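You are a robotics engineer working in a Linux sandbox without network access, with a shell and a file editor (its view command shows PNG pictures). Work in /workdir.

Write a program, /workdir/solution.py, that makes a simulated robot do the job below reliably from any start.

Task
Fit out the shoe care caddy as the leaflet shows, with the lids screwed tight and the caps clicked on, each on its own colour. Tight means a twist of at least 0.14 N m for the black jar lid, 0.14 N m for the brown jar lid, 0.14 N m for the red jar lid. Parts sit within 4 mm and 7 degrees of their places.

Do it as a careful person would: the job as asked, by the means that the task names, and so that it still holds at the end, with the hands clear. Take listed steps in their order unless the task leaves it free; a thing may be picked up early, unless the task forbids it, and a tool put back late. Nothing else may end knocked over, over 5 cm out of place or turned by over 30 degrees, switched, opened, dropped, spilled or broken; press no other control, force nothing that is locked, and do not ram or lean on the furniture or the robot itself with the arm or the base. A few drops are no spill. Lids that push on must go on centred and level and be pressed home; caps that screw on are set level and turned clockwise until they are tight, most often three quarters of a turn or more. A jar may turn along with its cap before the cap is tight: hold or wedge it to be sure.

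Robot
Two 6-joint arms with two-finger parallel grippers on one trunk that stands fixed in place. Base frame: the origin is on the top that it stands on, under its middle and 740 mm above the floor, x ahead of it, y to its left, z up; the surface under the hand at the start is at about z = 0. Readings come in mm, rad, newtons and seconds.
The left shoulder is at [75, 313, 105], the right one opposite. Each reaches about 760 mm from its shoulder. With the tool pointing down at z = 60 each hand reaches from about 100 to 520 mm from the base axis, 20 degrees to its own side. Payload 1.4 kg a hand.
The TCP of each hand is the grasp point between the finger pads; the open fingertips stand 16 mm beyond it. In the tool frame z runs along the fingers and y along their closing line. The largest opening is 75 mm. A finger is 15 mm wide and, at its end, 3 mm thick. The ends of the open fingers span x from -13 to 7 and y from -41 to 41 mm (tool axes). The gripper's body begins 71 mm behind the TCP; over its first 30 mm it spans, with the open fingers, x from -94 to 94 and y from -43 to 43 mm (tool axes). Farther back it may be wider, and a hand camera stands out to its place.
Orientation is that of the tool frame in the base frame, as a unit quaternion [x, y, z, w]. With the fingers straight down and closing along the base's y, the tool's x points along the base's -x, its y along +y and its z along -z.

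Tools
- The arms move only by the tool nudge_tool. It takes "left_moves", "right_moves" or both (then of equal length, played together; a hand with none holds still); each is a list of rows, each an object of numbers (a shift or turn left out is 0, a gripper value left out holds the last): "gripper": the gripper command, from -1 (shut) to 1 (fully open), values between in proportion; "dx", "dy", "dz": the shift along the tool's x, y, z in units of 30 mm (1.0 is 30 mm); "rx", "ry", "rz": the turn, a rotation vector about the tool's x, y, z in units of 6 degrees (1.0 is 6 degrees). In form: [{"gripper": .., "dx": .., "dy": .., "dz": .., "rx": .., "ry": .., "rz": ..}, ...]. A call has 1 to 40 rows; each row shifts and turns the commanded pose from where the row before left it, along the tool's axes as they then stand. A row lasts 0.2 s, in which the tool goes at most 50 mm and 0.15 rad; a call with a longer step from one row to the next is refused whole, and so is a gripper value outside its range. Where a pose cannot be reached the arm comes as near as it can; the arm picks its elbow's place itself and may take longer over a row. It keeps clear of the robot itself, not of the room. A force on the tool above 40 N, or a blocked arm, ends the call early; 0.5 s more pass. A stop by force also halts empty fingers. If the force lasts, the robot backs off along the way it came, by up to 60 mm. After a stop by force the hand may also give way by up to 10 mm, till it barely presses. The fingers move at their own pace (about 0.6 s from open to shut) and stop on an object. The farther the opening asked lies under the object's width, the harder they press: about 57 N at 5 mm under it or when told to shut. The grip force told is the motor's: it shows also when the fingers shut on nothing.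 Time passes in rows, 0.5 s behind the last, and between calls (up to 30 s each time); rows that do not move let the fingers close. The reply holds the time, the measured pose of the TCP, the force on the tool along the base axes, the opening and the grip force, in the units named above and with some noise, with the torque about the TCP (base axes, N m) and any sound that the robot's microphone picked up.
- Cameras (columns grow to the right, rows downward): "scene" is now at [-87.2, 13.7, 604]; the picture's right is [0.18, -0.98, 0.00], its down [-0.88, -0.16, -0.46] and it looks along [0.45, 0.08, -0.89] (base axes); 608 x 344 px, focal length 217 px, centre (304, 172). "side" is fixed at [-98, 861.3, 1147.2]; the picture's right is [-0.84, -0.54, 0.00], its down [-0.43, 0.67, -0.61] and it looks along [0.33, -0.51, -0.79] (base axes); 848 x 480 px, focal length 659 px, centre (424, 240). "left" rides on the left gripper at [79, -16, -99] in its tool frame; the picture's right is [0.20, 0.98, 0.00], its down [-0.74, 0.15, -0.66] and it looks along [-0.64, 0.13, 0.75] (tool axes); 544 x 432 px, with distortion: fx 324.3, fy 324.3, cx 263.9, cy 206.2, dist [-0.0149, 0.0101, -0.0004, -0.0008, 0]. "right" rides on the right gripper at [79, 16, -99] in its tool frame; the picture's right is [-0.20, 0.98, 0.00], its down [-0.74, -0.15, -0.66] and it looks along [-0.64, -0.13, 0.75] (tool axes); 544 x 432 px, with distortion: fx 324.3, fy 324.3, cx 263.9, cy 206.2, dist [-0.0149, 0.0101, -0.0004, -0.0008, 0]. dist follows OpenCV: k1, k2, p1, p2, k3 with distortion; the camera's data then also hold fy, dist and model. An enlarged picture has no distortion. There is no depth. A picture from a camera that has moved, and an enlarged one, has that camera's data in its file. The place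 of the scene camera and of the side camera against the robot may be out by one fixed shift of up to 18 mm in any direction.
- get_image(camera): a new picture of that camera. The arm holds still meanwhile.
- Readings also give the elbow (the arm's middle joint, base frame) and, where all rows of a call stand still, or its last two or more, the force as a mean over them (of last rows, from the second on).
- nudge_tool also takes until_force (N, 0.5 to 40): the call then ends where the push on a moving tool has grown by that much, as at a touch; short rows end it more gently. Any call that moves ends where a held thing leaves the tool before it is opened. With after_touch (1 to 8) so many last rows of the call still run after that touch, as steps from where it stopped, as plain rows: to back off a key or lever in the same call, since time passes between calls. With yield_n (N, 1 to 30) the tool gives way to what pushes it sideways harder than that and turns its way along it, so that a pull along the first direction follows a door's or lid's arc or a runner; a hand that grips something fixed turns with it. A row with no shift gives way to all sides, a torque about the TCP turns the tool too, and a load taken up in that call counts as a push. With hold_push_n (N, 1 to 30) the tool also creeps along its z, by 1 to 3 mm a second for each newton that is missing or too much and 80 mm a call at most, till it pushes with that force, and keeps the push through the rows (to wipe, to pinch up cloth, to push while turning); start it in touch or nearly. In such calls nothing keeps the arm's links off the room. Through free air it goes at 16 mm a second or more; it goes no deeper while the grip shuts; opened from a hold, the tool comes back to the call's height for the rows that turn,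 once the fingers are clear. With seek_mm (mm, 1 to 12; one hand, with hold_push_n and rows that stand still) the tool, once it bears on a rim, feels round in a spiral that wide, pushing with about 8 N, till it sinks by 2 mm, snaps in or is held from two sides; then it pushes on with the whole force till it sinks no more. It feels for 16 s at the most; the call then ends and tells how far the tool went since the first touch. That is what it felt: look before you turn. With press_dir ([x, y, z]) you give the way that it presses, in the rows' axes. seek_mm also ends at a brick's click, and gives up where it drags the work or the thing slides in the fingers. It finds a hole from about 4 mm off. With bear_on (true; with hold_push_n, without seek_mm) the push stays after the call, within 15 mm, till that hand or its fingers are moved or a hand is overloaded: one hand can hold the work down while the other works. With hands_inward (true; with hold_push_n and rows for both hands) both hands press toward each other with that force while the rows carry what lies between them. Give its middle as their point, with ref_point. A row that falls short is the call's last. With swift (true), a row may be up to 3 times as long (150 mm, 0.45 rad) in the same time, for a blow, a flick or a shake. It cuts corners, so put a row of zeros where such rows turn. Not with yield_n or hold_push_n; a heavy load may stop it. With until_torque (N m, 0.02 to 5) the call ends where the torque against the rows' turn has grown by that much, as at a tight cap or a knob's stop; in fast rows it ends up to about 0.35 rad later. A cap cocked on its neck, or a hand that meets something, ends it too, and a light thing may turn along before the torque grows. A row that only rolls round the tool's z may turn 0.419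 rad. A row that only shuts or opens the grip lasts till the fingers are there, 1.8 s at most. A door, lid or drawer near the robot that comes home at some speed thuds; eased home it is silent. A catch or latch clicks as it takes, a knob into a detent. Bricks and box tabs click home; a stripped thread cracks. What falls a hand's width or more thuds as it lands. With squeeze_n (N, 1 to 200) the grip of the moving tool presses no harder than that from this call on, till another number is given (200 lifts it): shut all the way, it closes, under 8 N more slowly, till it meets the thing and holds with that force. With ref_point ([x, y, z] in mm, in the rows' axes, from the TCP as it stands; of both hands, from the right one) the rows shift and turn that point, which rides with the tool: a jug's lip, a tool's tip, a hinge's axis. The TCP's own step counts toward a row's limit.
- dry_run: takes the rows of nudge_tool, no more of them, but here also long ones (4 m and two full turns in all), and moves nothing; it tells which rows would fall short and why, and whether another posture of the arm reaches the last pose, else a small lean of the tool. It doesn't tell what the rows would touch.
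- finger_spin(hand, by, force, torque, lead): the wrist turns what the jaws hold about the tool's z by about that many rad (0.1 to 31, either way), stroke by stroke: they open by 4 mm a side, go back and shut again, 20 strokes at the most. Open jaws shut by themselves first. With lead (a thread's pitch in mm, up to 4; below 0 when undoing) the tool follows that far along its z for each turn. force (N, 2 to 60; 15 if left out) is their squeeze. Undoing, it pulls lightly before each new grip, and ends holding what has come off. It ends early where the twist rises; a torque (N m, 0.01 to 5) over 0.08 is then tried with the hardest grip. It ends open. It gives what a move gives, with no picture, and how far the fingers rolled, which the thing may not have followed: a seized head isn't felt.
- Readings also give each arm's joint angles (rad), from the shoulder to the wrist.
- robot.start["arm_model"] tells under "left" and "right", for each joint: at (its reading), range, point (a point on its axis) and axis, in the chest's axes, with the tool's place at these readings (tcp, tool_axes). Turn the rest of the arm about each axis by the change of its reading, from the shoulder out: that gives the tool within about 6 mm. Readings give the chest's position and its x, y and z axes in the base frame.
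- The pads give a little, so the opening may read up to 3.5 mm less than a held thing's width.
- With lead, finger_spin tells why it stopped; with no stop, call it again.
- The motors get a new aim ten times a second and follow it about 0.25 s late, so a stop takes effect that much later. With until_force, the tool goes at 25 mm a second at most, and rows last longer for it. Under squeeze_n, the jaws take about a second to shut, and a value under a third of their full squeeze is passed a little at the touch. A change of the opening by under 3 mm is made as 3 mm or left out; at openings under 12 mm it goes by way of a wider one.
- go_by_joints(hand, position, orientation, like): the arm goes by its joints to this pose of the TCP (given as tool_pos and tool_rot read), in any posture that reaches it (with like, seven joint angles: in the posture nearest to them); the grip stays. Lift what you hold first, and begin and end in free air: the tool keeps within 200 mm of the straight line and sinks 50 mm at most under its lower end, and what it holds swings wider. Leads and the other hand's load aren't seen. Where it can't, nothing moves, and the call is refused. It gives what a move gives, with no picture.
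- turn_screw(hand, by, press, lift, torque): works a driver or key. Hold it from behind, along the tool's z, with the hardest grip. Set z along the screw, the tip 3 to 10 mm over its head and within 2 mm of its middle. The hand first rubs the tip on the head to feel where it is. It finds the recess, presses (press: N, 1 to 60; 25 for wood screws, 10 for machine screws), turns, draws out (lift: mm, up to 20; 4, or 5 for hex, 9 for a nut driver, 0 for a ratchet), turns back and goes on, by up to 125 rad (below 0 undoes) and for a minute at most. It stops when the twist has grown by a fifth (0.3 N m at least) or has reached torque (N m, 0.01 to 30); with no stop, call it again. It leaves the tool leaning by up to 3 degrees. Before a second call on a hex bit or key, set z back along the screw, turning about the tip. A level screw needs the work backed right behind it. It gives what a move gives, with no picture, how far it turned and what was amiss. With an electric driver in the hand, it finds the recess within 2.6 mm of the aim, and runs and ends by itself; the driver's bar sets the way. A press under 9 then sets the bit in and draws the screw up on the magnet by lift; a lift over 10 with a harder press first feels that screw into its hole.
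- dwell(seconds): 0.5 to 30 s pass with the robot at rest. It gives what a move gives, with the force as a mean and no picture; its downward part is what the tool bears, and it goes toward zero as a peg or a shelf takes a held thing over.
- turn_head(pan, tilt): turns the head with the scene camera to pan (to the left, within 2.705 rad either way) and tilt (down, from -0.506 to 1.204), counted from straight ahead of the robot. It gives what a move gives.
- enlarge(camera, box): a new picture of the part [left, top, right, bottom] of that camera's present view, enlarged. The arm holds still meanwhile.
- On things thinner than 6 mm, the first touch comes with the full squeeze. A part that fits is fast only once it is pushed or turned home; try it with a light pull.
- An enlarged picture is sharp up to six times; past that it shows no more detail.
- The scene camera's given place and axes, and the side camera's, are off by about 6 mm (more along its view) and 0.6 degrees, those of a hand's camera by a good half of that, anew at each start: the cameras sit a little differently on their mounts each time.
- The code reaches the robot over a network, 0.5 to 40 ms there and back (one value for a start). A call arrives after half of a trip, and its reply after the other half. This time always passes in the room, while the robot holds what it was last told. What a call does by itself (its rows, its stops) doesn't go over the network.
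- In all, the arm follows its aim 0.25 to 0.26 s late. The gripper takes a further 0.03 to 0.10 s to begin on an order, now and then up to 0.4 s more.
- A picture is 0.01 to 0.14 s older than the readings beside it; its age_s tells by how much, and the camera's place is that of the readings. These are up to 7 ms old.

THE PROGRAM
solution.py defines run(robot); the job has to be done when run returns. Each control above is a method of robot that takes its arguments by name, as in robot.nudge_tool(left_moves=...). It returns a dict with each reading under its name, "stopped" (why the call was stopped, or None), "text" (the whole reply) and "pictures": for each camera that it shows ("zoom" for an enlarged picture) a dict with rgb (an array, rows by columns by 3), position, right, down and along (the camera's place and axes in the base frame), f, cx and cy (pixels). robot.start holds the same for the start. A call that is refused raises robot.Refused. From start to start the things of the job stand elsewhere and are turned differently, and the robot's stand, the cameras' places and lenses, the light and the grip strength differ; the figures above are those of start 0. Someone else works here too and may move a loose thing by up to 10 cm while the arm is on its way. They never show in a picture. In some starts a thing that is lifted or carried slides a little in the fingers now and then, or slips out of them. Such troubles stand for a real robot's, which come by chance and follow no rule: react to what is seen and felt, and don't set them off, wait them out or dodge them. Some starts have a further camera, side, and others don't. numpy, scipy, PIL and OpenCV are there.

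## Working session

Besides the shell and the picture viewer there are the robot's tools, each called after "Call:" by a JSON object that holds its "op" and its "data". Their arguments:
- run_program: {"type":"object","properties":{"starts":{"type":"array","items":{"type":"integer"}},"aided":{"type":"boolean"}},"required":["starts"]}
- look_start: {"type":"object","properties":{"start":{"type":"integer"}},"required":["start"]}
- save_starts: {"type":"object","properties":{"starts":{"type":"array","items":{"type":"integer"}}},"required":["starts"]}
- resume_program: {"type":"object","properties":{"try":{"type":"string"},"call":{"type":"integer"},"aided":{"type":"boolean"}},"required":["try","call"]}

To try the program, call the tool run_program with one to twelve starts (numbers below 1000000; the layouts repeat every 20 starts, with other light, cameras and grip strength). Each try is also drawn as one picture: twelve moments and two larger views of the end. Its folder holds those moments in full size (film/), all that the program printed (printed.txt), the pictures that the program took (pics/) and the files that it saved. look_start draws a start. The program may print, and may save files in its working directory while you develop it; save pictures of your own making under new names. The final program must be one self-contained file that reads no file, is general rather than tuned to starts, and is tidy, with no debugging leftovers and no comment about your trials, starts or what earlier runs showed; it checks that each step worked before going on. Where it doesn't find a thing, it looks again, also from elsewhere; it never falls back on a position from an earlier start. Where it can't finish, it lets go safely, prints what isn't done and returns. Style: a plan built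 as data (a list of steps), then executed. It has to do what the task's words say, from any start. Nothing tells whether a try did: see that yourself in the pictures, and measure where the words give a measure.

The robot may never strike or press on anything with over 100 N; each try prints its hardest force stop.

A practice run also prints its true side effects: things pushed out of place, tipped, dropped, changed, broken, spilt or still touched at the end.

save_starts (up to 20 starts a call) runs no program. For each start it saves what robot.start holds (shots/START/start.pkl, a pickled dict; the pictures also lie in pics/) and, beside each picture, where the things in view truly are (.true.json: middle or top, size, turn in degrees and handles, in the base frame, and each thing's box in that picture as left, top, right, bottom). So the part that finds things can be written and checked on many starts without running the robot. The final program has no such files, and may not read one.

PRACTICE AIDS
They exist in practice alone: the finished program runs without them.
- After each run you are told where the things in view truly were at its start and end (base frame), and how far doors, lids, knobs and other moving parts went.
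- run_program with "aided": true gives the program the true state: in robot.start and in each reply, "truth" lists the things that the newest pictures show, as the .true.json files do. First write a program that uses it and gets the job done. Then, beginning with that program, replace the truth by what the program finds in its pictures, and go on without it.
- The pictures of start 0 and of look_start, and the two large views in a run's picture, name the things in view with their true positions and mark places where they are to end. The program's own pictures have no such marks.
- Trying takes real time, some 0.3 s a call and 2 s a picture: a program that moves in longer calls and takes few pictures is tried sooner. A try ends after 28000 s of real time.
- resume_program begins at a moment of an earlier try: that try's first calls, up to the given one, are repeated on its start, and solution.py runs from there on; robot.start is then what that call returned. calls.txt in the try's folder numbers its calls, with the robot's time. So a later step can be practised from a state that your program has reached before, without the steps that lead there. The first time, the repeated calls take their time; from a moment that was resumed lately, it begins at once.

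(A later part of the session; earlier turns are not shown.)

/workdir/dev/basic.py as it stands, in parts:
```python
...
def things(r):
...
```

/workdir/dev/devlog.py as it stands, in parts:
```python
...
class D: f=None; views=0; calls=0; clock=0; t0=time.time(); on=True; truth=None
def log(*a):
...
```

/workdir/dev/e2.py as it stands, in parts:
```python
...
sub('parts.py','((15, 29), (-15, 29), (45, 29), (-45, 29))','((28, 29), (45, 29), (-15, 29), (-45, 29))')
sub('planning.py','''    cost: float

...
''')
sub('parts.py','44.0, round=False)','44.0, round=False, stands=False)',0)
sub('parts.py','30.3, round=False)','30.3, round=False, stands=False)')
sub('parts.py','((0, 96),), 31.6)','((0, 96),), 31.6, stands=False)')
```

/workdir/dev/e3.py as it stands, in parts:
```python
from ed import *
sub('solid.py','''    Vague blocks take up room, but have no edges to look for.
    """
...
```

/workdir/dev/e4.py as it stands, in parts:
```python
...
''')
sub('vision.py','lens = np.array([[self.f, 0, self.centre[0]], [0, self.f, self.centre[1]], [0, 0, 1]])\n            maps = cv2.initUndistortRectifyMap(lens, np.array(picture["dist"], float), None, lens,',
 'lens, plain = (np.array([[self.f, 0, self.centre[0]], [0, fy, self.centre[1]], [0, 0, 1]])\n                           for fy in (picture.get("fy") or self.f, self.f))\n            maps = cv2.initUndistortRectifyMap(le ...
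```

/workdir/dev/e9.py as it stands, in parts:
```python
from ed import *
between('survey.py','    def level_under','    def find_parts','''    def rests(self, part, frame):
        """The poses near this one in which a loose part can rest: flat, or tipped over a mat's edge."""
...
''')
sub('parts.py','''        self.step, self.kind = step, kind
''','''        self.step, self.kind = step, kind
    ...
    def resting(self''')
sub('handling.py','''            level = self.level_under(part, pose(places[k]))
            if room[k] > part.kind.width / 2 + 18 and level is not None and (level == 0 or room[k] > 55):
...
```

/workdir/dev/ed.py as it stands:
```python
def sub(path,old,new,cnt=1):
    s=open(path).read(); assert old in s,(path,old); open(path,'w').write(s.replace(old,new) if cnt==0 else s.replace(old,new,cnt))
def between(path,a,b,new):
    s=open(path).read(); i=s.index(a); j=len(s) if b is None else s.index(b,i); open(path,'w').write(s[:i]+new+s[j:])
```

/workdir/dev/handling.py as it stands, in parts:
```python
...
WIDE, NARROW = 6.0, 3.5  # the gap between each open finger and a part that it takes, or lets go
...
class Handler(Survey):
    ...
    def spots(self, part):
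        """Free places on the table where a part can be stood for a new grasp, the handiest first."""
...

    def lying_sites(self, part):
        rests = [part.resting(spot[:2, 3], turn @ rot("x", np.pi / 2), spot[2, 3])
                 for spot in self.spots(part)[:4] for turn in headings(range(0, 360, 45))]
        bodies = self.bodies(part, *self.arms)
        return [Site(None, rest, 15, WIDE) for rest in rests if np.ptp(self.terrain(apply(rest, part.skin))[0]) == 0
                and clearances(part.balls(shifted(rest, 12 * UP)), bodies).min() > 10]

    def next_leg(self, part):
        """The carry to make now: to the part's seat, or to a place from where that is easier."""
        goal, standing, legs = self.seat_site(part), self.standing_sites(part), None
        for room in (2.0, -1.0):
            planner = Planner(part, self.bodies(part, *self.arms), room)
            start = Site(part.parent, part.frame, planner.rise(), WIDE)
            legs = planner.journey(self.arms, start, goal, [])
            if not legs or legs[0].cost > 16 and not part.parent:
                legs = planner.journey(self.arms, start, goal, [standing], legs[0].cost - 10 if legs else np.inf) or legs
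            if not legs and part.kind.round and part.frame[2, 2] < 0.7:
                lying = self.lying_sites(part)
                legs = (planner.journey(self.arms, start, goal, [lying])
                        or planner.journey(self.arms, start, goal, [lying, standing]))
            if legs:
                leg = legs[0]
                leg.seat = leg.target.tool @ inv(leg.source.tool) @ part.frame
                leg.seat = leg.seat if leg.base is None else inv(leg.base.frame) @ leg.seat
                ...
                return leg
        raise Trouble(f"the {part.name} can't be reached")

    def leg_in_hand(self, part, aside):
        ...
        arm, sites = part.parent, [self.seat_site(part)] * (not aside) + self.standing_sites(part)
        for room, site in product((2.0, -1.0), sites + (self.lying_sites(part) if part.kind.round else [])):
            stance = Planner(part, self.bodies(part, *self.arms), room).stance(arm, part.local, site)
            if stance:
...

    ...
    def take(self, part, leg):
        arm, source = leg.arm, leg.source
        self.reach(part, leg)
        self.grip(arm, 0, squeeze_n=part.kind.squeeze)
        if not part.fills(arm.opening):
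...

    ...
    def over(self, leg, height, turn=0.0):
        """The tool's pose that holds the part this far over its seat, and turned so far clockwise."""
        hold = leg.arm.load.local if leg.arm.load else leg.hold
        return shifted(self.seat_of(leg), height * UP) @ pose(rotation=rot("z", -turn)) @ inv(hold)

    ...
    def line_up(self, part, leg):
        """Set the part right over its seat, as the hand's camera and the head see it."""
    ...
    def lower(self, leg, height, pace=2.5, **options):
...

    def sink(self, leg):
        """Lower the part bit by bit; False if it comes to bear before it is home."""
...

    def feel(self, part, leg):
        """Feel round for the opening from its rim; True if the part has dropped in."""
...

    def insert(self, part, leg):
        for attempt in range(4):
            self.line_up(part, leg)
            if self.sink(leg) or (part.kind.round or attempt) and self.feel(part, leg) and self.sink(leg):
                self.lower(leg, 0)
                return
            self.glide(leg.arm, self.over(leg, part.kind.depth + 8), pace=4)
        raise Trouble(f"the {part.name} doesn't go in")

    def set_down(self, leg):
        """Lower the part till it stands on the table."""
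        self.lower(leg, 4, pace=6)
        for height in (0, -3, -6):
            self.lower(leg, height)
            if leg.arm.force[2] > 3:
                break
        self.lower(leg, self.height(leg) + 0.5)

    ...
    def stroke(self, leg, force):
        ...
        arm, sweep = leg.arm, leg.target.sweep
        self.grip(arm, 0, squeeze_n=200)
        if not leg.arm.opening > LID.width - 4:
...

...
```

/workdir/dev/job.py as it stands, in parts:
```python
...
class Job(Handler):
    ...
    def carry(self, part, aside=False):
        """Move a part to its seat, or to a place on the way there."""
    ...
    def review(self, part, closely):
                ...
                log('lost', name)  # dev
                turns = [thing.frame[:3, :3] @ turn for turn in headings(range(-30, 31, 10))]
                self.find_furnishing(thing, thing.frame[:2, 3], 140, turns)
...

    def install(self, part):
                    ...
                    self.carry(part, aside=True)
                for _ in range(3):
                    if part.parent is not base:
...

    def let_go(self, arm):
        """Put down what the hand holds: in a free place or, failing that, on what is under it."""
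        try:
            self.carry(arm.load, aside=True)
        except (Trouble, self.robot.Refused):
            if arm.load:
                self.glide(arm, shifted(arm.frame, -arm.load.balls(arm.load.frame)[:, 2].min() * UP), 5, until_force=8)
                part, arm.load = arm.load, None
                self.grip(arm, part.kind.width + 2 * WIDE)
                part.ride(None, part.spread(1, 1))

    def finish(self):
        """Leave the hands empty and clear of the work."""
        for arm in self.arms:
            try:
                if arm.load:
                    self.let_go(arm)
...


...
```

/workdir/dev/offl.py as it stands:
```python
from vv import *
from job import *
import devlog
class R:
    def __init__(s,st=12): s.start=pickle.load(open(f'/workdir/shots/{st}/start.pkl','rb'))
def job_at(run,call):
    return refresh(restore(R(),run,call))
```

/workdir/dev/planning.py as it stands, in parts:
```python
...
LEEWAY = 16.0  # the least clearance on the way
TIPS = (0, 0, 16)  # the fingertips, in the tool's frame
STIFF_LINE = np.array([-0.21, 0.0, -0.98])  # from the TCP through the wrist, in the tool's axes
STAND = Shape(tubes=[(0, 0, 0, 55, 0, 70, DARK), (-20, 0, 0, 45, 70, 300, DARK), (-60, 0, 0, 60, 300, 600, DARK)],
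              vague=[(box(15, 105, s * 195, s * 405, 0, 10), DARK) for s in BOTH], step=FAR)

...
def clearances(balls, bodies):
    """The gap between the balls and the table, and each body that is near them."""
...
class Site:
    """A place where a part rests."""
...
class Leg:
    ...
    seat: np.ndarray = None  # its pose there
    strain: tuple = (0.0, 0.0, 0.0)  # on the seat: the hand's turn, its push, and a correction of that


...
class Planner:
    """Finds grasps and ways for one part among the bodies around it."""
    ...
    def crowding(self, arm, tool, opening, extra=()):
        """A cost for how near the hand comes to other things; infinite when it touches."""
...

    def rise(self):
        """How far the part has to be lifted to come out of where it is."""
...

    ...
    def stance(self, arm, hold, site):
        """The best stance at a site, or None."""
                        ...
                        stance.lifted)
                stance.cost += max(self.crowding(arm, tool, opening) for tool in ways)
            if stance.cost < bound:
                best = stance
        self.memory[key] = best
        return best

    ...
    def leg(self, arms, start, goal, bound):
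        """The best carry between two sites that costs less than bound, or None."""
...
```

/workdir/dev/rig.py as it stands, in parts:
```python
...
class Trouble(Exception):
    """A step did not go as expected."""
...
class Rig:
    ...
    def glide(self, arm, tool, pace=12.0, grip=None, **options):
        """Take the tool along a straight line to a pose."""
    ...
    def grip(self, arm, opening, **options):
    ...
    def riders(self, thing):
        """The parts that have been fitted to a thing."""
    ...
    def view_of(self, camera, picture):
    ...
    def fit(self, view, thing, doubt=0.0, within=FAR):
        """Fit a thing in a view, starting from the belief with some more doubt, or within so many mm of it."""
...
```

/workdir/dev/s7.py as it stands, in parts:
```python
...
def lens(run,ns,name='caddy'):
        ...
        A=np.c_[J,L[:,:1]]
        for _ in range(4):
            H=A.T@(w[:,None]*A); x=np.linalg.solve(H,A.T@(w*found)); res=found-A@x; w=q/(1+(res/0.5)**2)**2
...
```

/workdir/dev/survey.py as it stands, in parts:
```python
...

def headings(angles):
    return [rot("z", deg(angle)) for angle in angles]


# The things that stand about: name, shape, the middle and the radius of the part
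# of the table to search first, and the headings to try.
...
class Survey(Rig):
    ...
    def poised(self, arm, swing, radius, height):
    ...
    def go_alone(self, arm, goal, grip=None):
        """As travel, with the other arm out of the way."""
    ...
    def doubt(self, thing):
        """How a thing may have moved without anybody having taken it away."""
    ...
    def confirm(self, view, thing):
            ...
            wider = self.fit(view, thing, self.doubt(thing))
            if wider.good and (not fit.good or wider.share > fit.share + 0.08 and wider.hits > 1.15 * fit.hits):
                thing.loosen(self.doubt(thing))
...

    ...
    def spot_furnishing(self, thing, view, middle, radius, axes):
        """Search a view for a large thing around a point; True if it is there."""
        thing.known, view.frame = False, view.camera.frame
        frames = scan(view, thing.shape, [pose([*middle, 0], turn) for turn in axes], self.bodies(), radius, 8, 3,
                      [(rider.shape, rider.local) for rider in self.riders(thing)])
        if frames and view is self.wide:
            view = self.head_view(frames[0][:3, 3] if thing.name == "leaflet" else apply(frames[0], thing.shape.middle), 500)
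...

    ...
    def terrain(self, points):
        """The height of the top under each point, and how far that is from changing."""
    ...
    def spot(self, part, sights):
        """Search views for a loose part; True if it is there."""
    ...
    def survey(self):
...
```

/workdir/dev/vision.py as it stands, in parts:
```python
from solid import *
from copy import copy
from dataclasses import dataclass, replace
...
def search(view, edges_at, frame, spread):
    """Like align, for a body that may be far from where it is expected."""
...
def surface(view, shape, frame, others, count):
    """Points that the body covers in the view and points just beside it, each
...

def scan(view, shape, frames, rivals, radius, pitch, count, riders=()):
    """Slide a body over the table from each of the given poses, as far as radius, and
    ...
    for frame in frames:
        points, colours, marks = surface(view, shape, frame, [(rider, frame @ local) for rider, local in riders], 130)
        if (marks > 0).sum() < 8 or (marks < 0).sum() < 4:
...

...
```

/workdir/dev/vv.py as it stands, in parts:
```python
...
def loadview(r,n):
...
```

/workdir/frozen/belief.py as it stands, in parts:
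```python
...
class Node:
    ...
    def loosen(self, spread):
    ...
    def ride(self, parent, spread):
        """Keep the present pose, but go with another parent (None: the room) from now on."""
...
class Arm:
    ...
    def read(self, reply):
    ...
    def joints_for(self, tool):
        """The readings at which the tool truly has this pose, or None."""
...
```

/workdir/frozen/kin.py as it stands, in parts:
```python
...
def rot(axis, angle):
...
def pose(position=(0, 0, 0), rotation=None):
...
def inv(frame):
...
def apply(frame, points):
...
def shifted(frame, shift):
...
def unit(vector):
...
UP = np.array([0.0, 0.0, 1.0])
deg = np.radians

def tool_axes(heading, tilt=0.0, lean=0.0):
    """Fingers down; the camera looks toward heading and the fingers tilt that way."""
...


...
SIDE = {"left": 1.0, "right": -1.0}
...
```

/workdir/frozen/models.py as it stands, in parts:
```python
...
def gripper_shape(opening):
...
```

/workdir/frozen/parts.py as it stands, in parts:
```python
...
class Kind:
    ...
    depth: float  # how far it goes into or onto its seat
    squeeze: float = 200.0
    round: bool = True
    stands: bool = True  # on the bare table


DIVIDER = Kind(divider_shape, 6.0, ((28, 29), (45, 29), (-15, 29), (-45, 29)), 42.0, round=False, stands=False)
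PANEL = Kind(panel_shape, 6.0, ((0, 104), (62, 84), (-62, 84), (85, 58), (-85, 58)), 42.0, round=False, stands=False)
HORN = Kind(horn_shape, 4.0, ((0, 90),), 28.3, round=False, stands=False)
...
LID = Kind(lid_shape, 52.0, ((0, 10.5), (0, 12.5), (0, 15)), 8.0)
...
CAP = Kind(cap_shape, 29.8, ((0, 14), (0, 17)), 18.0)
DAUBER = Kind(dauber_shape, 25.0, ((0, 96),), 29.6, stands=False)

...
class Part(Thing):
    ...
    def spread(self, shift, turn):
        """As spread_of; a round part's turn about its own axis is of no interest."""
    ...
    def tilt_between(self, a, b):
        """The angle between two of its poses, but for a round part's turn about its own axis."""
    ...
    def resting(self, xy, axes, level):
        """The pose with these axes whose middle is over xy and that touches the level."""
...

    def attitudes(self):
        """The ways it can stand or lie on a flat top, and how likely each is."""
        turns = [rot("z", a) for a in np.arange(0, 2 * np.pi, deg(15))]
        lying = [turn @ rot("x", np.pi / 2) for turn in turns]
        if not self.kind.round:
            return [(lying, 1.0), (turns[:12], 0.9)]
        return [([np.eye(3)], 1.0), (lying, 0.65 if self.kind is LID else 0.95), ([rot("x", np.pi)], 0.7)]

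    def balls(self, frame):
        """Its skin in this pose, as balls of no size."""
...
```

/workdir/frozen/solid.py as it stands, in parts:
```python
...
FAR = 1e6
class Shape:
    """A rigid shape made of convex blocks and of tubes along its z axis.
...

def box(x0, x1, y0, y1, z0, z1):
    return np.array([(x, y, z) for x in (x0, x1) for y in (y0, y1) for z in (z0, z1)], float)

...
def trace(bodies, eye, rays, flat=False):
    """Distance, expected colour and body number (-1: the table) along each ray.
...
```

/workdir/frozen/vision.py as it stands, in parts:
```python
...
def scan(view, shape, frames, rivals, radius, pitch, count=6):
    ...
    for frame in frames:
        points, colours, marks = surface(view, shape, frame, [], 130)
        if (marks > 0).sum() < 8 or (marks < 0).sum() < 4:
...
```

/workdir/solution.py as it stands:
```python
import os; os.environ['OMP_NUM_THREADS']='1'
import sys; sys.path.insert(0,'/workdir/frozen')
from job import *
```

```bash
cd /workdir/dev && sed -i 's/^from copy import copy/import re\nfrom copy import copy/' head.txt && cat build.py ins.py; python ins.py 038 "panel" | cut -c1-260; python ins.py 035 "panel" | cut -c1-260; python ins.py 038 "divider" | cut -c1-200
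```

```text
"""build.py [out] [--dev]: the single file"""
import re,sys,ast
MODS='kin solid vision models belief parts planning rig survey handling job'.split()
dev='--dev' in sys.argv
out=[a for a in sys.argv[1:] if not a.startswith('--')]
body=[]
for m in MODS:
    lines=[l for l in open(f'/workdir/dev/{m}.py').read().split('\n') if not re.match(r'(from \S+ import|import) ',l) and (dev or not l.rstrip().endswith('# dev'))]
    body.append('\n'.join(lines).strip('\n'))
head=open('/workdir/dev/head.txt').read()
if dev: head="import os; os.environ['OMP_NUM_THREADS']='1'; import sys; sys.path.insert(0,'/workdir/dev')\n"+head+"\n"+open('/workdir/dev/devlog.py').read().replace('from vision import *\n','')
src=head.rstrip('\n')+'\n\n\n'+'\n\n\n'.join(body)+'\n'
ast.parse(src)
open(out[0] if out else '/workdir/solution.py','w').write(src)
print(len(src.split('\n')),'lines; longest',max(map(len,src.split('\n'))))
"""ins.py run parts : digest of insertions"""
import sys,re,glob
for d in sorted(glob.glob(f'/workdir/runs/{sys.argv[1]}*')):
    L=open(d+'/log.txt').read().split('\n'); on=False; out=''
    for i,l in enumerate(L):
        l=re.sub(r' +',' ',l).replace('[ ','[').replace(' ]',']')
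        if l.startswith('leg '):
            if out: print(out)
            on=bool(re.search(sys.argv[2],l)); out=d.split('/')[-1][4:]+' '+' '.join(l.split()[1:4]) if on else ''
        if on and l.startswith('rel'):
            v=re.findall(r'-?[\d.]+',l); out+=f' || sd {float(v[6]):.1f},{float(v[7]):.1f}'
        if on and l.startswith('lower'):
            v=[float(x) for x in re.findall(r'-?[\d.]+',l)]; F,M=[[float(x) for x in re.search(k+r'=\[([^\]]*)\]',L[i-1]).group(1).split()] for k in 'FM']
            out+=f' | {v[3]:.0f} x{v[1]:.1f} y{v[2]:.1f} F{F[2]:.0f} M{(M[0]**2+M[1]**2)**.5:.2f}'
        if on and 'seek_mm' in l: out+=' SEEK'
    if out: print(out)
start1 handle panel left || sd 0.6,0.2 | 36 x0.3 y1.1 F-0 M0.06 | 26 x0.8 y0.9 F0 M0.07 | 17 x0.7 y0.6 F-1 M0.07 | 8 x0.9 y1.6 F-0 M0.08 | 1 x1.5 y1.3 F8 M0.05 | 1 x1.3 y1.1 F3 M0.03
start13 handle panel left || sd 0.8,0.2 | 38 x0.4 y-0.3 F3 M0.36 | 25 x2.6 y0.6 F1 M0.07 | 16 x2.6 y0.9 F-0 M0.07 | 6 x2.5 y0.3 F0 M0.06 | 1 x0.7 y1.9 F8 M0.44 | 1 x0.9 y2.4 F3 M0.22
start15 handle panel left || sd 1.1,0.2 | 36 x0.9 y0.0 F-1 M0.02 | 26 x1.3 y0.4 F-0 M0.05 | 16 x1.4 y0.4 F-0 M0.00 | 6 x1.8 y-0.1 F-0 M0.01 | 0 x2.3 y0.7 F11 M0.36 | 1 x2.1 y0.9 F0 M0.16
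start16 handle panel left || sd 0.3,0.3 | 35 x0.3 y0.3 F-1 M0.05 | 24 x0.1 y0.3 F-0 M0.04 | 15 x-0.5 y-0.1 F0 M0.01 | 6 x-0.2 y0.3 F-0 M0.01 | -1 x-1.8 y-0.1 F13 M0.25 | -0 x-2.4 y-0.0 F1 M0.17
start17 handle panel left || sd 0.7,0.2 | 35 x0.7 y-0.2 F0 M0.01 | 25 x0.9 y-0.3 F0 M0.02 | 16 x0.8 y-0.0 F-1 M0.02 | 7 x0.9 y0.2 F-0 M0.03 | 0 x0.4 y0.3 F10 M0.34 | 1 x0.2 y0.6 F-0 M0.03
start18 handle panel left || sd 0.4,0.2 | 36 x-0.7 y-0.0 F-1 M0.05 | 26 x0.2 y-0.2 F-1 M0.04 | 16 x0.2 y-0.2 F0 M0.04 | 7 x0.1 y0.3 F0 M0.03 | -1 x-0.2 y0.1 F8 M0.28 | -0 x0.1 y-0.2 F-2 M0.03
start19 handle panel left || sd 0.7,0.2 | 34 x0.5 y0.5 F-0 M0.08 | 26 x1.3 y1.2 F-1 M0.04 | 16 x1.0 y1.9 F-1 M0.01 | 7 x0.7 y1.6 F-0 M0.03 | 0 x0.1 y1.5 F13 M0.29 | 1 x-0.1 y1.9 F4 M0.12
start3 handle panel left || sd 0.7,0.2 | 34 x1.4 y0.6 F0 M0.04 | 26 x1.1 y0.4 F-0 M0.08 | 16 x1.5 y0.9 F-0 M0.01 | 7 x1.0 y0.3 F-1 M0.02 | -0 x-0.1 y0.6 F9 M0.33 | 0 x-0.6 y0.5 F-1 M0.04
start4 handle panel left || sd 0.9,0.2 | 35 x1.6 y-0.0 F-0 M0.02 | 25 x1.1 y-0.7 F-0 M0.04 | 16 x1.9 y-0.1 F-0 M0.05 | 7 x1.9 y0.1 F0 M0.03 | -0 x0.5 y0.2 F13 M0.37 | 0 x0.4 y0.1 F1 M0.21
start9 handle panel left || sd 1.1,0.2 | 38 x-4.9 y0.1 F3 M0.34 | 28 x-4.5 y0.3 F4 M0.40 | 25 x-4.7 y0.8 F20 M0.24 || sd 1.4,0.2 | 37 x-3.1 y0.9 F5 M0.38 | 28 x-0.1 y0.8 F4 M0.45 | 25 x-0.3 y0.9 F24 M0.21 SEEK || sd 1.3,0.2 | 37 x-2.2 y1.6 F3 M0.42 | 28 x2.1 y
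start0 handle panel left || sd 0.3,0.3 | 35 x-0.7 y0.1 F0 M0.01 | 25 x0.1 y-0.3 F0 M0.06 | 16 x-0.1 y0.2 F-0 M0.02 | 6 x0.4 y-0.2 F0 M0.03 | -1 x-1.0 y0.7 F5 M0.19 | -0 x-1.2 y0.4 F-1 M0.00
start2 handle panel left || sd 0.5,0.2 | 35 x0.2 y0.2 F0 M0.11 | 26 x0.6 y0.5 F0 M0.08 | 17 x0.4 y0.2 F-1 M0.07 | 7 x0.2 y0.2 F-1 M0.10 | 1 x1.6 y0.2 F7 M0.07 | 1 x1.7 y0.5 F-2 M0.07
start1 first divider left || sd 0.3,0.2 | 35 x-0.1 y0.7 F0 M0.01 | 26 x0.0 y0.6 F1 M0.03 | 18 x-0.7 y0.7 F-1 M0.03 | 8 x-1.1 y0.7 F0 M0.03 | 0 x-0.9 y0.7 F8 M0.06 | 1 x-0.8 y0.5 F0 M0.03
start1 second divider left || sd 0.3,0.2 | 35 x0.4 y0.1 F-1 M0.03 | 25 x0.0 y-0.0 F1 M0.02 | 16 x-0.1 y0.2 F0 M0.01 | 6 x-0.7 y0.7 F0 M0.06 | -0 x-0.4 y0.6 F13 M0.16 | 0 x-0.2 y0.4 F4 M0.28
start13 first divider left || sd 0.3,0.2 | 35 x-0.3 y0.0 F0 M0.04 | 26 x-0.2 y0.2 F-0 M0.03 | 16 x-0.1 y0.5 F0 M0.02 | 6 x-0.2 y-0.1 F-1 M0.02 | -0 x-0.2 y0.3 F6 M0.31 | 0 x-0.8 y0.5 F3 M0.18
start13 second divider left || sd 0.4,0.2 | 35 x-0.5 y-0.0 F-1 M0.02 | 26 x-1.3 y0.5 F-0 M0.06 | 16 x-1.1 y0.2 F-1 M0.04 | 7 x-1.1 y0.3 F-0 M0.00 | -1 x-0.6 y0.3 F4 M0.33 | -1 x-0.7 y0.1 F-0 M0.04
start15 first divider left || sd 0.2,0.2 | 35 x-1.0 y0.3 F0 M0.04 | 26 x-0.5 y1.0 F-0 M0.01 | 17 x-0.4 y0.7 F0 M0.02 | 6 x-0.2 y1.2 F-0 M0.03 | 0 x-0.6 y1.8 F12 M0.24 | 1 x-0.8 y1.6 F5 M0.09
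start15 second divider left || sd 0.2,0.2 | 35 x0.7 y0.3 F0 M0.04 | 25 x0.3 y-0.1 F-0 M0.04 | 16 x0.4 y0.1 F1 M0.06 | 7 x-0.1 y0.7 F0 M0.03 | 0 x0.7 y0.8 F15 M0.36 | 1 x0.2 y0.6 F6 M0.29
start16 first divider left || sd 0.7,0.2 | 35 x0.5 y-0.1 F0 M0.01 | 25 x-0.1 y-0.4 F0 M0.03 | 15 x-0.3 y-0.7 F1 M0.06 | 6 x-0.6 y-0.9 F-0 M0.02 | -1 x-0.8 y-1.1 F17 M0.13 | -0 x-0.9 y-1.1 F8 M0.24
start16 second divider left || sd 0.7,0.2 | 36 x-0.5 y-0.4 F0 M0.04 | 26 x-0.9 y0.2 F1 M0.03 | 16 x-1.0 y0.1 F1 M0.03 | 7 x-0.4 y0.4 F0 M0.02 | -0 x-0.8 y0.7 F10 M0.25 | 1 x-1.2 y0.3 F0 M0.05
start17 first divider left || sd 0.3,0.3 | 35 x0.4 y0.1 F0 M0.03 | 26 x0.7 y-0.1 F-0 M0.01 | 16 x0.0 y0.0 F-0 M0.02 | 7 x0.7 y0.3 F1 M0.03 | -1 x1.1 y-0.2 F6 M0.09 | -0 x1.3 y-0.1 F1 M0.06
start17 second divider left || sd 0.3,0.2 | 35 x-0.5 y0.2 F1 M0.03 | 25 x-0.4 y0.2 F-0 M0.03 | 16 x-0.3 y0.2 F1 M0.05 | 6 x-0.7 y0.2 F0 M0.02 | 0 x-0.8 y0.3 F14 M0.25 | 1 x-0.9 y0.2 F7 M0.11
start18 first divider left || sd 0.6,0.2 | 35 x-0.1 y0.7 F-1 M0.03 | 25 x0.6 y0.7 F1 M0.03 | 16 x0.0 y1.2 F0 M0.06 | 6 x1.0 y1.1 F-0 M0.03 | -1 x1.0 y1.0 F13 M0.01 | -0 x0.7 y0.9 F6 M0.06
start18 second divider left || sd 0.8,0.2 | 35 x-0.4 y0.1 F1 M0.04 | 26 x-0.1 y0.2 F0 M0.02 | 16 x-0.3 y0.2 F-0 M0.03 | 7 x-0.2 y0.1 F0 M0.04 | 1 x0.2 y0.1 F16 M0.13 | 2 x0.6 y0.8 F7 M0.15
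start19 first divider left || sd 0.3,0.3 | 36 x0.8 y-0.5 F0 M0.01 | 26 x0.6 y-0.4 F0 M0.04 | 17 x0.2 y-0.2 F-0 M0.03 | 7 x-0.4 y0.1 F0 M0.01 | -0 x-0.4 y0.3 F8 M0.30 | 0 x-0.5 y0.2 F0 M0.05
start19 second divider left || sd 0.3,0.2 | 35 x-0.5 y-0.1 F-0 M0.06 | 26 x-0.7 y0.4 F1 M0.03 | 16 x-0.7 y0.1 F1 M0.01 | 6 x-0.9 y0.8 F1 M0.02 | 1 x-1.3 y0.5 F16 M0.17 | 1 x-1.4 y0.3 F6 M0.03
start3 first divider left || sd 0.3,0.2 | 35 x-0.5 y-0.1 F0 M0.03 | 26 x-0.8 y0.9 F-1 M0.00 | 15 x-0.1 y0.7 F1 M0.02 | 6 x-0.7 y0.5 F0 M0.05 | -0 x-0.6 y0.5 F9 M0.25 | 0 x-0.2 y0.1 F1 M0.09
start3 second divider left || sd 0.3,0.2 | 35 x-0.7 y-0.1 F-0 M0.02 | 26 x-0.7 y0.3 F-0 M0.01 | 17 x-0.4 y0.5 F1 M0.01 | 7 x-0.2 y0.3 F1 M0.02 | -1 x-0.1 y0.7 F8 M0.21 | -0 x-0.2 y0.7 F-0 M0.03
start4 first divider left || sd 0.3,0.3 | 36 x-0.0 y-0.5 F0 M0.02 | 25 x-0.1 y-0.2 F0 M0.03 | 16 x-0.3 y-0.2 F-1 M0.03 | 7 x0.3 y-0.8 F0 M0.04 | -0 x0.1 y-1.1 F11 M0.44 | 1 x0.1 y-0.5 F-2 M0.04
start4 second divider left || sd 0.3,0.2 | 36 x-0.9 y0.1 F0 M0.02 | 26 x-0.1 y0.4 F1 M0.02 | 16 x0.2 y0.3 F-0 M0.01 | 7 x0.4 y0.2 F0 M0.02 | 0 x0.5 y0.6 F16 M0.20 | 1 x-0.2 y0.9 F5 M0.16
start9 first divider left || sd 0.2,0.3 | 36 x0.3 y0.4 F0 M0.01 | 26 x-0.5 y1.1 F0 M0.01 | 16 x0.4 y0.9 F-0 M0.00 | 8 x0.3 y0.8 F0 M0.03 | -0 x0.3 y1.0 F6 M0.16 | 0 x0.7 y0.3 F0 M0.03
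start9 second divider left || sd 0.3,0.3 | 35 x-0.6 y0.3 F0 M0.04 | 25 x-0.6 y0.4 F-1 M0.03 | 17 x-1.1 y1.2 F1 M0.03 | 7 x-0.7 y0.1 F1 M0.01 | -0 x-1.1 y0.8 F11 M0.28 | 0 x-0.9 y0.0 F2 M0.13
```

```bash
cd /workdir/dev && python - <<'EOF'
from ed import *
sub('parts.py','''    squeeze: float = 200.0
    round: bool = True
    stands: bool = True  # on the bare table
''','''    round: bool = True
    slender: bool = False  # so that its foot has to be in sight as it goes in
''')
sub('parts.py',', round=False, stands=False)\nPANEL',', round=False)\nPANEL')
sub('parts.py',', round=False, stands=False)\nHORN',', round=False)\nHORN')
sub('parts.py',', round=False, stands=False)\nJAR',', round=False, slender=True)\nJAR')
sub('parts.py','29.6, stands=False)','29.6, slender=True)')
sub('handling.py','squeeze_n=part.kind.squeeze)','squeeze_n=200)')
sub('planning.py','''STAND = Shape(''','''HEAD = np.array([-80.0, 0.0, 610.0])  # about where the head's camera is
STAND = Shape(''')
sub('planning.py','''    def rise(self):''','''    def blindness(self, arm, stance):
        """A cost for how little the hand's camera and the head see of the part's foot at a stance, just lifted."""
        frame = shifted(stance.rest, (self.part.kind.depth + 5) * UP)
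        tool = frame @ inv(stance.rest) @ stance.tool
        foot = apply(frame, self.part.skin[self.part.skin[:, 2] < 15])
        bodies = [(self.part.shape, frame), (gripper_shape(round(self.part.kind.width)), tool), *self.bodies[:-1]]
        seen = [np.mean(trace(bodies, eye, unit(foot - eye))[0] > np.linalg.norm(foot - eye, axis=1) - 3)
                for eye in (apply(tool, arm.camera.local[:3, 3]), HEAD)]
        return np.maximum(1 - np.array(seen) / 0.4, 0) @ [5, 2]

    def rise(self):''')
sub('planning.py','''                stance.cost += max(self.crowding(arm, tool, opening) for tool in ways)
''','''                stance.cost += max(self.crowding(arm, tool, opening) for tool in ways)
            if stance.cost < bound and site.push and self.part.kind.slender:
                stance.cost += self.blindness(arm, stance)
''')
sub('planning.py','''    strain: tuple =''','''    shift: float = 0.0  # along a plate, from where the cameras put it to where it is felt to go in
    strain: tuple =''')
sub('handling.py','''pose(rotation=rot("z", -turn)) @ inv(hold)''','''pose([leg.shift, 0, 0], rot("z", -turn)) @ inv(hold)''')
between('handling.py','    def sink(self','    def feel(self','''    def caught(self, part):
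        """The end of a held plate that bears on something: 1 or -1 along its x, 0 for neither."""
        moment = part.parent.moment @ part.frame[:3, 1]
        return -np.sign(moment) if part.kind in (DIVIDER, PANEL) and abs(moment) > 0.19 else 0

    def sink(self, part, leg):
        """Lower the part bit by bit; False if it comes to bear before it is home."""
        top = min(self.height(leg), part.kind.depth) - 6
        return all(self.lower(leg, height) < max(height + 5, 2.5) and not (height > 30 and self.caught(part))
                   for height in np.linspace(top, -3, int(top / 10) + 2))

''')
between('handling.py','    def insert(self','    def set_down(self','''    def insert(self, part, leg):
        for attempt in range(5):
            self.line_up(part, leg)
            home = self.sink(part, leg)
            if not home and self.caught(part):
                leg.shift -= 1.4 * self.caught(part)
            elif not home and (part.kind.round or attempt):
                home = self.feel(part, leg) and self.sink(part, leg)
            if home:
                self.lower(leg, 0)
                return
            self.glide(leg.arm, self.over(leg, part.kind.depth + 8), pace=4)
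            part.loosen(self.doubt(part) / 30)
        raise Trouble(f"the {part.name} doesn't go in")

''')
between('handling.py','    def lying_sites(self','    def next_leg(self','''    def table_sites(self, part, turns):
        """Places on the table for a part that is turned in one of these ways."""
        rests = [part.resting(spot[:2, 3], turn, spot[2, 3]) for spot in self.spots(part)[:4] for turn in turns]
        bodies = self.bodies(part, *self.arms)
        return [Site(None, rest, 15, WIDE) for rest in rests if np.ptp(self.terrain(apply(rest, part.skin))[0]) == 0
                and clearances(part.balls(shifted(rest, 12 * UP)), bodies).min() > 10]

''')
sub('handling.py','lying = self.lying_sites(part)','lying = self.table_sites(part, LYING[::3])')
sub('handling.py','''        for room, site in product((2.0, -1.0), sites + (self.lying_sites(part) if part.kind.round else [])):
''','''        sites += self.table_sites(part, [*LYING[::3], UPSIDE_DOWN]) if part.kind.round else []
        for room, site in product((2.0, -1.0), sites):
''')
between('parts.py','    def attitudes(self','    def balls(self','''    def attitudes(self):
        """The ways it can stand or lie on a flat top, and how likely each is."""
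        if not self.kind.round:
            return [(LYING, 1.0), (headings(range(0, 180, 15)), 0.9)]
        return [([np.eye(3)], 1.0), (LYING, 0.65 if self.kind is LID else 0.95), ([UPSIDE_DOWN], 0.7)]

''')
sub('survey.py','''def headings(angles):
    return [rot("z", deg(angle)) for angle in angles]


''','')
sub('kin.py','''def tool_axes(''','''def headings(angles):
    return [rot("z", deg(angle)) for angle in angles]


def tool_axes(''')
sub('parts.py','''in the tool's frame

''','''in the tool's frame
LYING, UPSIDE_DOWN = [turn @ rot("x", np.pi / 2) for turn in headings(range(0, 360, 15))], rot("x", np.pi)

''')
sub('survey.py','''            if wider.good and (not fit.good''','''            slid = isinstance(thing.parent, Arm) and thing.tilt_between(wider.frame, thing.frame) > deg(5)
            wider.good &= wider.share > 0.75 or not slid
            if wider.good and (not fit.good''')
between('job.py','    def let_go(self','    def finish(self','''    def let_go(self, arm):
        """Put down what the hand holds: properly or, failing that, as it is on a free part of the table."""
        try:
            self.carry(arm.load, aside=True)
        except (Trouble, self.robot.Refused):
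            if arm.load:
                part, shoulder = arm.load, np.array([60, 300 * SIDE[arm.hand], 0])
                ways = [spot[:3, 3] - shoulder for spot in self.spots(part)] or [np.array([300, 0, 0])]
                x, y, _ = min(ways, key=lambda way: abs(np.linalg.norm(way) - 350))
                self.go_alone(arm, self.poised(arm, np.arctan2(y, x), np.hypot(x, y), 200))
                self.glide(arm, shifted(arm.frame, -part.balls(part.frame)[:, 2].min() * UP), 5, until_force=8)
                arm.load = None
                self.grip(arm, part.kind.width + 2 * WIDE)
                part.ride(None, part.spread(1, 1))

''')
sub('job.py','for _ in range(3):','for _ in range(4):')
EOF
cat > q8.py <<'EOF'
from offl import *
import time,re
devlog.D.on=False
import handling
for run in sys.argv[1].split(','):
  L=open(f'/workdir/runs/{run}/log.txt').read()
  for prev,name in (('blue cap','black dauber'),('black dauber','brown dauber'),('brown dauber','red dauber'),('red dauber','shoe horn')):
    m=re.search(r'checkpoint (\d+) done '+prev,L)
    if not m: continue
    s=job_at(run,int(m[1])); part=s.things[name]
    old=re.search(r'leg '+name+'.*',L)[0]
    t=time.time(); leg=s.next_leg(part); pl=Planner(part,s.bodies(part,*s.arms))
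    print(run,name,leg.arm.hand,'%.1f'%leg.cost,'blind %.1f'%pl.blindness(leg.arm,leg.target),inv(leg.hold)[:3,2],leg.arm.joints_for(leg.target.tool),'%.0fs'%(time.time()-t),'| old',old[-50:])
EOF
export OMP_NUM_THREADS=1; python q8.py 038_start15,038_start19 & python q8.py 038_start13,038_start3; wait
```

```text
038_start15 black dauber left 5.2 blind 2.3 [ 0.34  0.   -0.94] [-0.83  0.42  1.33  1.12  0.29  1.1 ] 3s | old .3 hold [ -4.62   0.   102.83] [ 0.34  0.   -0.94]
038_start19 black dauber left 5.5 blind 2.0 [ 0.34  0.   -0.94] [-0.66  0.41  1.36  1.25  0.32  1.12] 2s | old .3 hold [ -4.62   0.   102.83] [ 0.34  0.   -0.94]
038_start19 brown dauber left 2.7 blind 0.0 [ 0.34  0.   -0.94] [-0.79  0.04  1.84  0.94 -0.03 -0.11] 2s | old .5 hold [ -4.62   0.   102.83] [ 0.34  0.   -0.94]
038_start19 red dauber left 5.8 blind 2.3 [ 0.34  0.   -0.94] [-1.1  -0.13  2.    1.    0.19  0.51] 4s | old .6 hold [ -4.62   0.   102.83] [ 0.34  0.   -0.94]
038_start19 shoe horn left 9.7 blind 4.5 [ 0.17  0.   -0.98] [-0.87  0.11  1.76  1.18  0.14  0.89] 0s | old t 4.6 hold [-4.62  0.   96.83] [ 0.34  0.   -0.94]
038_start13 black dauber left 2.2 blind 0.0 [ 0.34  0.   -0.94] [-0.98 -0.22  2.07  1.01  0.24  0.63] 2s | old .2 hold [ -4.62   0.   102.83] [ 0.34  0.   -0.94]
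038_start13 brown dauber left 2.7 blind 0.0 [ 0.34  0.   -0.94] [-0.74  0.05  1.82  0.92 -0.01 -0.09] 2s | old .6 hold [ -4.62   0.   102.83] [ 0.34  0.   -0.94]
038_start13 red dauber left 2.4 blind 0.0 [ 0.34  0.   -0.94] [-0.65  0.38  1.41  1.01  0.14  0.31] 2s | old .4 hold [ -4.62   0.   102.83] [ 0.34  0.   -0.94]
038_start13 shoe horn left 9.6 blind 5.0 [ 0.34  0.   -0.94] [-0.72  0.21  1.66  0.95  0.19  0.48] 1s | old t 4.6 hold [-4.62  0.   96.83] [ 0.34  0.   -0.94]
038_start3 black dauber left 4.0 blind 1.4 [ 0.34  0.   -0.94] [-0.69  0.33  1.48  1.09  0.21  0.84] 1s | old .2 hold [ -4.62   0.   102.83] [ 0.34  0.   -0.94]
038_start3 brown dauber left 2.4 blind 0.0 [ 0.34  0.   -0.94] [-0.84  0.01  1.86  0.98  0.16  0.65] 1s | old .4 hold [ -4.62   0.   102.83] [ 0.34  0.   -0.94]
038_start3 red dauber left 3.9 blind 0.1 [ 0.34  0.   -0.94] [-0.99 -0.23  2.07  1.04 -0.28 -0.71] 3s | old .4 hold [ -4.62   0.   102.83] [ 0.34  0.   -0.94]
038_start3 shoe horn left 6.6 blind 1.9 [ 0.17  0.   -0.98] [-0.86  0.02  1.86  1.12  0.06  0.74] 0s | old t 4.4 hold [-4.62  0.   96.83] [ 0.34  0.   -0.94]
```

```bash
cd /workdir/dev && python - <<'EOF'
from ed import *
sub('parts.py','''    slender: bool = False  # so that its foot has to be in sight as it goes in
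''','')
sub('parts.py',', round=False, slender=True)',', round=False)')
sub('parts.py','29.6, slender=True)','29.6)')
sub('planning.py','site.push and self.part.kind.slender','site.push and self.part.kind is DAUBER')
EOF
cat > q9.py <<'EOF'
from offl import *
import time, survey, rig
devlog.D.on=False
run,ck,w,z=sys.argv[1],*map(int,sys.argv[2:5])
s=job_at(run,ck); survey.log=print
def V(n):
    v,p,_=loadview(run,n); return s.view_of(s.head,p)
s.wide=V(w); zoom=V(z); s.head_view=lambda *a: zoom
c=s.things['caddy']; print(c.frame[:2,3],np.degrees(np.arctan2(c.frame[1,0],c.frame[0,0])))
turns=[c.frame[:3,:3]@t for t in headings(range(-30,31,10))]; mid=c.frame[:2,3].copy()
for mid_,rad,T in ((mid,140,turns),((330,0),600,headings(range(0,360,10)))):
    c.known=False;t=time.time()
    fr=scan(s.wide,c.shape,[pose([*mid_,0],t) for t in T],s.bodies(),rad,8,6,[(r.shape,r.local) for r in s.riders(c)])
    print([(f[:2,3],round(np.degrees(np.arctan2(f[1,0],f[0,0])))) for f in fr],time.time()-t)
    print(s.spot_furnishing(c,s.wide,mid_,rad,T),c.frame[:2,3],np.degrees(np.arctan2(c.frame[1,0],c.frame[0,0])))
p=loadview(run,z)[1]; print([(t['name'],t['centre'],t['yaw']) for t in (p['truth']['things'] if isinstance(p['truth'],dict) else p['truth']) if 'caddy' in t['name']])
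EOF
OMP_NUM_THREADS=1 python q9.py 038_start16 324 117 118; python vv.py 038_start16 "[-117,-118]" 2 1.3
```

```text
[270.47 103.06] -93.42753062571106
[(array([294.47, 143.06]), -73), (array([326.47, 103.06]), -103), (array([198.47, 159.06]), -113), (array([230.47, 103.06]), -103), (array([254.47, 127.06]), -93), (array([342.47, 103.06]), -123)] 0.3588838577270508
furnishing caddy [(0.56, array([294., 154.])), (0.1, array([318., 115.])), (0.06, array([214., 160.])), (0.35, array([294., 155.])), (0.1, array([320., 116.])), (0.1, array([214., 165.]))]
True [294.26 154.25] -73.55539523764541
[(array([322.,  64.]), 180), (array([338.,  72.]), 170), (array([314.,  72.]), 170), (array([330.,  88.]), -160), (array([330.,  88.]), -170), (array([298., 112.]), 0)] 4.204241514205933
furnishing caddy [(0.1, array([326.,  77.])), (0.13, array([339.,  81.])), (0.12, array([339.,  81.])), (0.08, array([326.,  80.])), (0.08, array([337.,  85.])), (0.07, array([328.,  77.]))]
False [314.  72.] -10.000000000000004
[('shoe care caddy', [290.0, 163.0, 25.0], -72.0)]
```

View /workdir/pics/m.png

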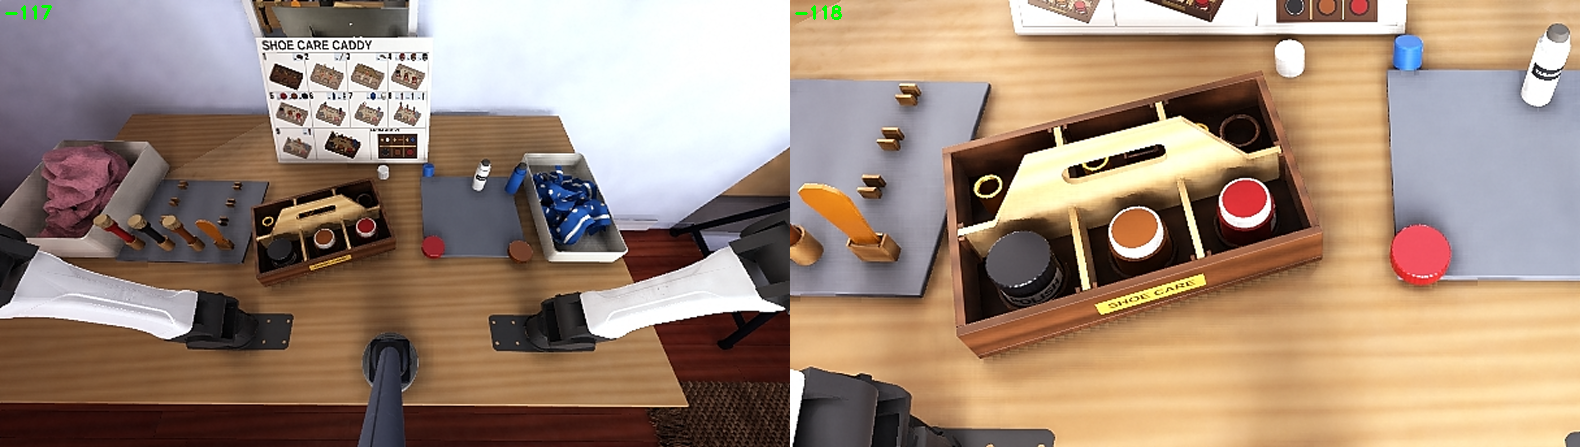

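```bash
cd /workdir/dev && python - <<'EOF'
from ed import *
sub('vision.py','pitch, count, riders=()):','pitch, count):')
sub('vision.py','surface(view, shape, frame, [(rider, frame @ local) for rider, local in riders], 130)','surface(view, shape, frame, [], 130)')
sub('solid.py','''def box(x0''','''def joined(bodies):
    """One shape, without edges, of several upright bodies."""
    blocks, tubes = [], []
    for shape, frame in bodies:
        count, (x, y, z) = len(shape.planes), frame[:3, 3]
        blocks += [(apply(frame, corners), colour) for corners, colour in zip(shape.corners[:count], shape.colours)]
        tubes += [(*tube, colour) for tube, colour in zip(shape.tubes + [x, y, 0, 0, z, z], shape.colours[count:])]
    return Shape(tubes=tubes, vague=blocks, step=FAR)


def box(x0''')
sub('survey.py','''        frames = scan(view, thing.shape, [pose([*middle, 0], turn) for turn in axes], self.bodies(), radius, 8, 3,
                      [(rider.shape, rider.local) for rider in self.riders(thing)])
''','''        whole = joined([(thing.shape, np.eye(4)), *((rider.shape, rider.local) for rider in self.riders(thing))])
        frames = scan(view, whole, [pose([*middle, 0], turn) for turn in axes], self.bodies(), radius, 8, 3)
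''')
sub('q9.py',"scan(s.wide,c.shape,","scan(s.wide,joined([(c.shape,np.eye(4))]+[(r.shape,r.local) for r in s.riders(c)]),")
sub('q9.py',",6,[(r.shape,r.local) for r in s.riders(c)])",",6)")
EOF
OMP_NUM_THREADS=1 python q9.py 038_start16 324 117 118; grep -n "checkpoint" ../runs/038_start13/log.txt | tail -6;  grep -n "^view.*f=2[0-9][0-9] " ../runs/038_start19/log.txt; grep -n "checkpoint.*trouble" ../runs/038_start19/log.txt; ./freeze
```

```text
[270.47 103.06] -93.42753062571106
[(array([294.47, 143.06]), -73), (array([134.47, 103.06]), -73), (array([134.47,  55.06]), -73), (array([142.47,  71.06]), -63), (array([142.47,  47.06]), -63), (array([134.47, 103.06]), -83)] 0.7405979633331299
furnishing caddy [(0.56, array([294., 154.])), (0.07, array([143., 110.])), (0.04, array([152.,  55.])), (0.35, array([294., 155.])), (0.07, array([143., 108.])), (0.04, array([127.,  46.]))]
True [294.26 154.25] -73.55539523764541
[(array([122., 112.]), -70), (array([ -22., -168.]), 90), (array([ -6., 200.]), 90), (array([ -22., -280.]), 90), (array([ -22., -216.]), 90), (array([ -22., -304.]), 90)] 4.7422850131988525
furnishing caddy [(0.07, array([143., 109.])), (0.0, array([ -22., -168.])), (0.01, array([  1., 229.])), (0.06, array([145., 111.])), (0.0, array([ -22., -168.])), (0.01, array([  1., 228.]))]
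False [ -6. 200.] -90.00000000000001
[('shoe care caddy', [290.0, 163.0, 25.0], -72.0)]
1537:=== checkpoint 586 done white cap
1600:=== checkpoint 612 done blue cap
1653:=== checkpoint 636 done black dauber
1702:=== checkpoint 658 done brown dauber
1755:=== checkpoint 681 done red dauber
1803:=== checkpoint 703 done shoe horn
7:view 3 #4 cam=[-77.4   0.  611.7] f=211 cpu=1 wall=16
829:view 74 #186 cam=[-76.8   -4.99 620.74] f=211 cpu=140 wall=938
929:view 101 #233 cam=[-76.51  -5.32 620.81] f=211 cpu=157 wall=1072
1784:view 206 #662 cam=[-76.02  -6.01 621.15] f=211 cpu=329 wall=2598
1813:view 214 #676 cam=[-75.92  -6.1  621.26] f=211 cpu=335 wall=2642
825:=== checkpoint 182 trouble
925:=== checkpoint 229 trouble
1780:=== checkpoint 658 trouble
1809:=== checkpoint 672 trouble
```

```bash
cd /workdir/dev && python - <<'EOF'
from ed import *
sub('survey.py','''        frames = scan(view, whole, [pose([*middle, 0], turn) for turn in axes], self.bodies(), radius, 8, 3)
''','''        frames = scan(view, whole, [pose([*middle, 0], turn) for turn in axes], self.bodies(), radius, 8, 200)
        frames = [frame for frame in frames if frame[0, 3] > 160][:3]
''')
sub('job.py','headings(range(-30, 31, 10))','headings(range(-35, 36, 5))')
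EOF
OMP_NUM_THREADS=1 python q9.py 038_start16 324 117 118 | tail -3; ./freeze; cat ../solution.py; df -h /workdir | tail -1; du -sh ../runs
```

```text
furnishing caddy [(0.04, array([237.,  29.])), (0.1, array([326.,  77.])), (0.05, array([358.,  11.])), (0.04, array([223.,   7.])), (0.08, array([326.,  80.])), (0.06, array([360.,  13.]))]
False [354.   0.] -30.000000000000004
[('shoe care caddy', [290.0, 163.0, 25.0], -72.0)]
import os; os.environ['OMP_NUM_THREADS']='1'
import sys; sys.path.insert(0,'/workdir/frozen')
from job import *
/dev/vda        252G  5.5G   76G   7% /
3.9G	../runs
```

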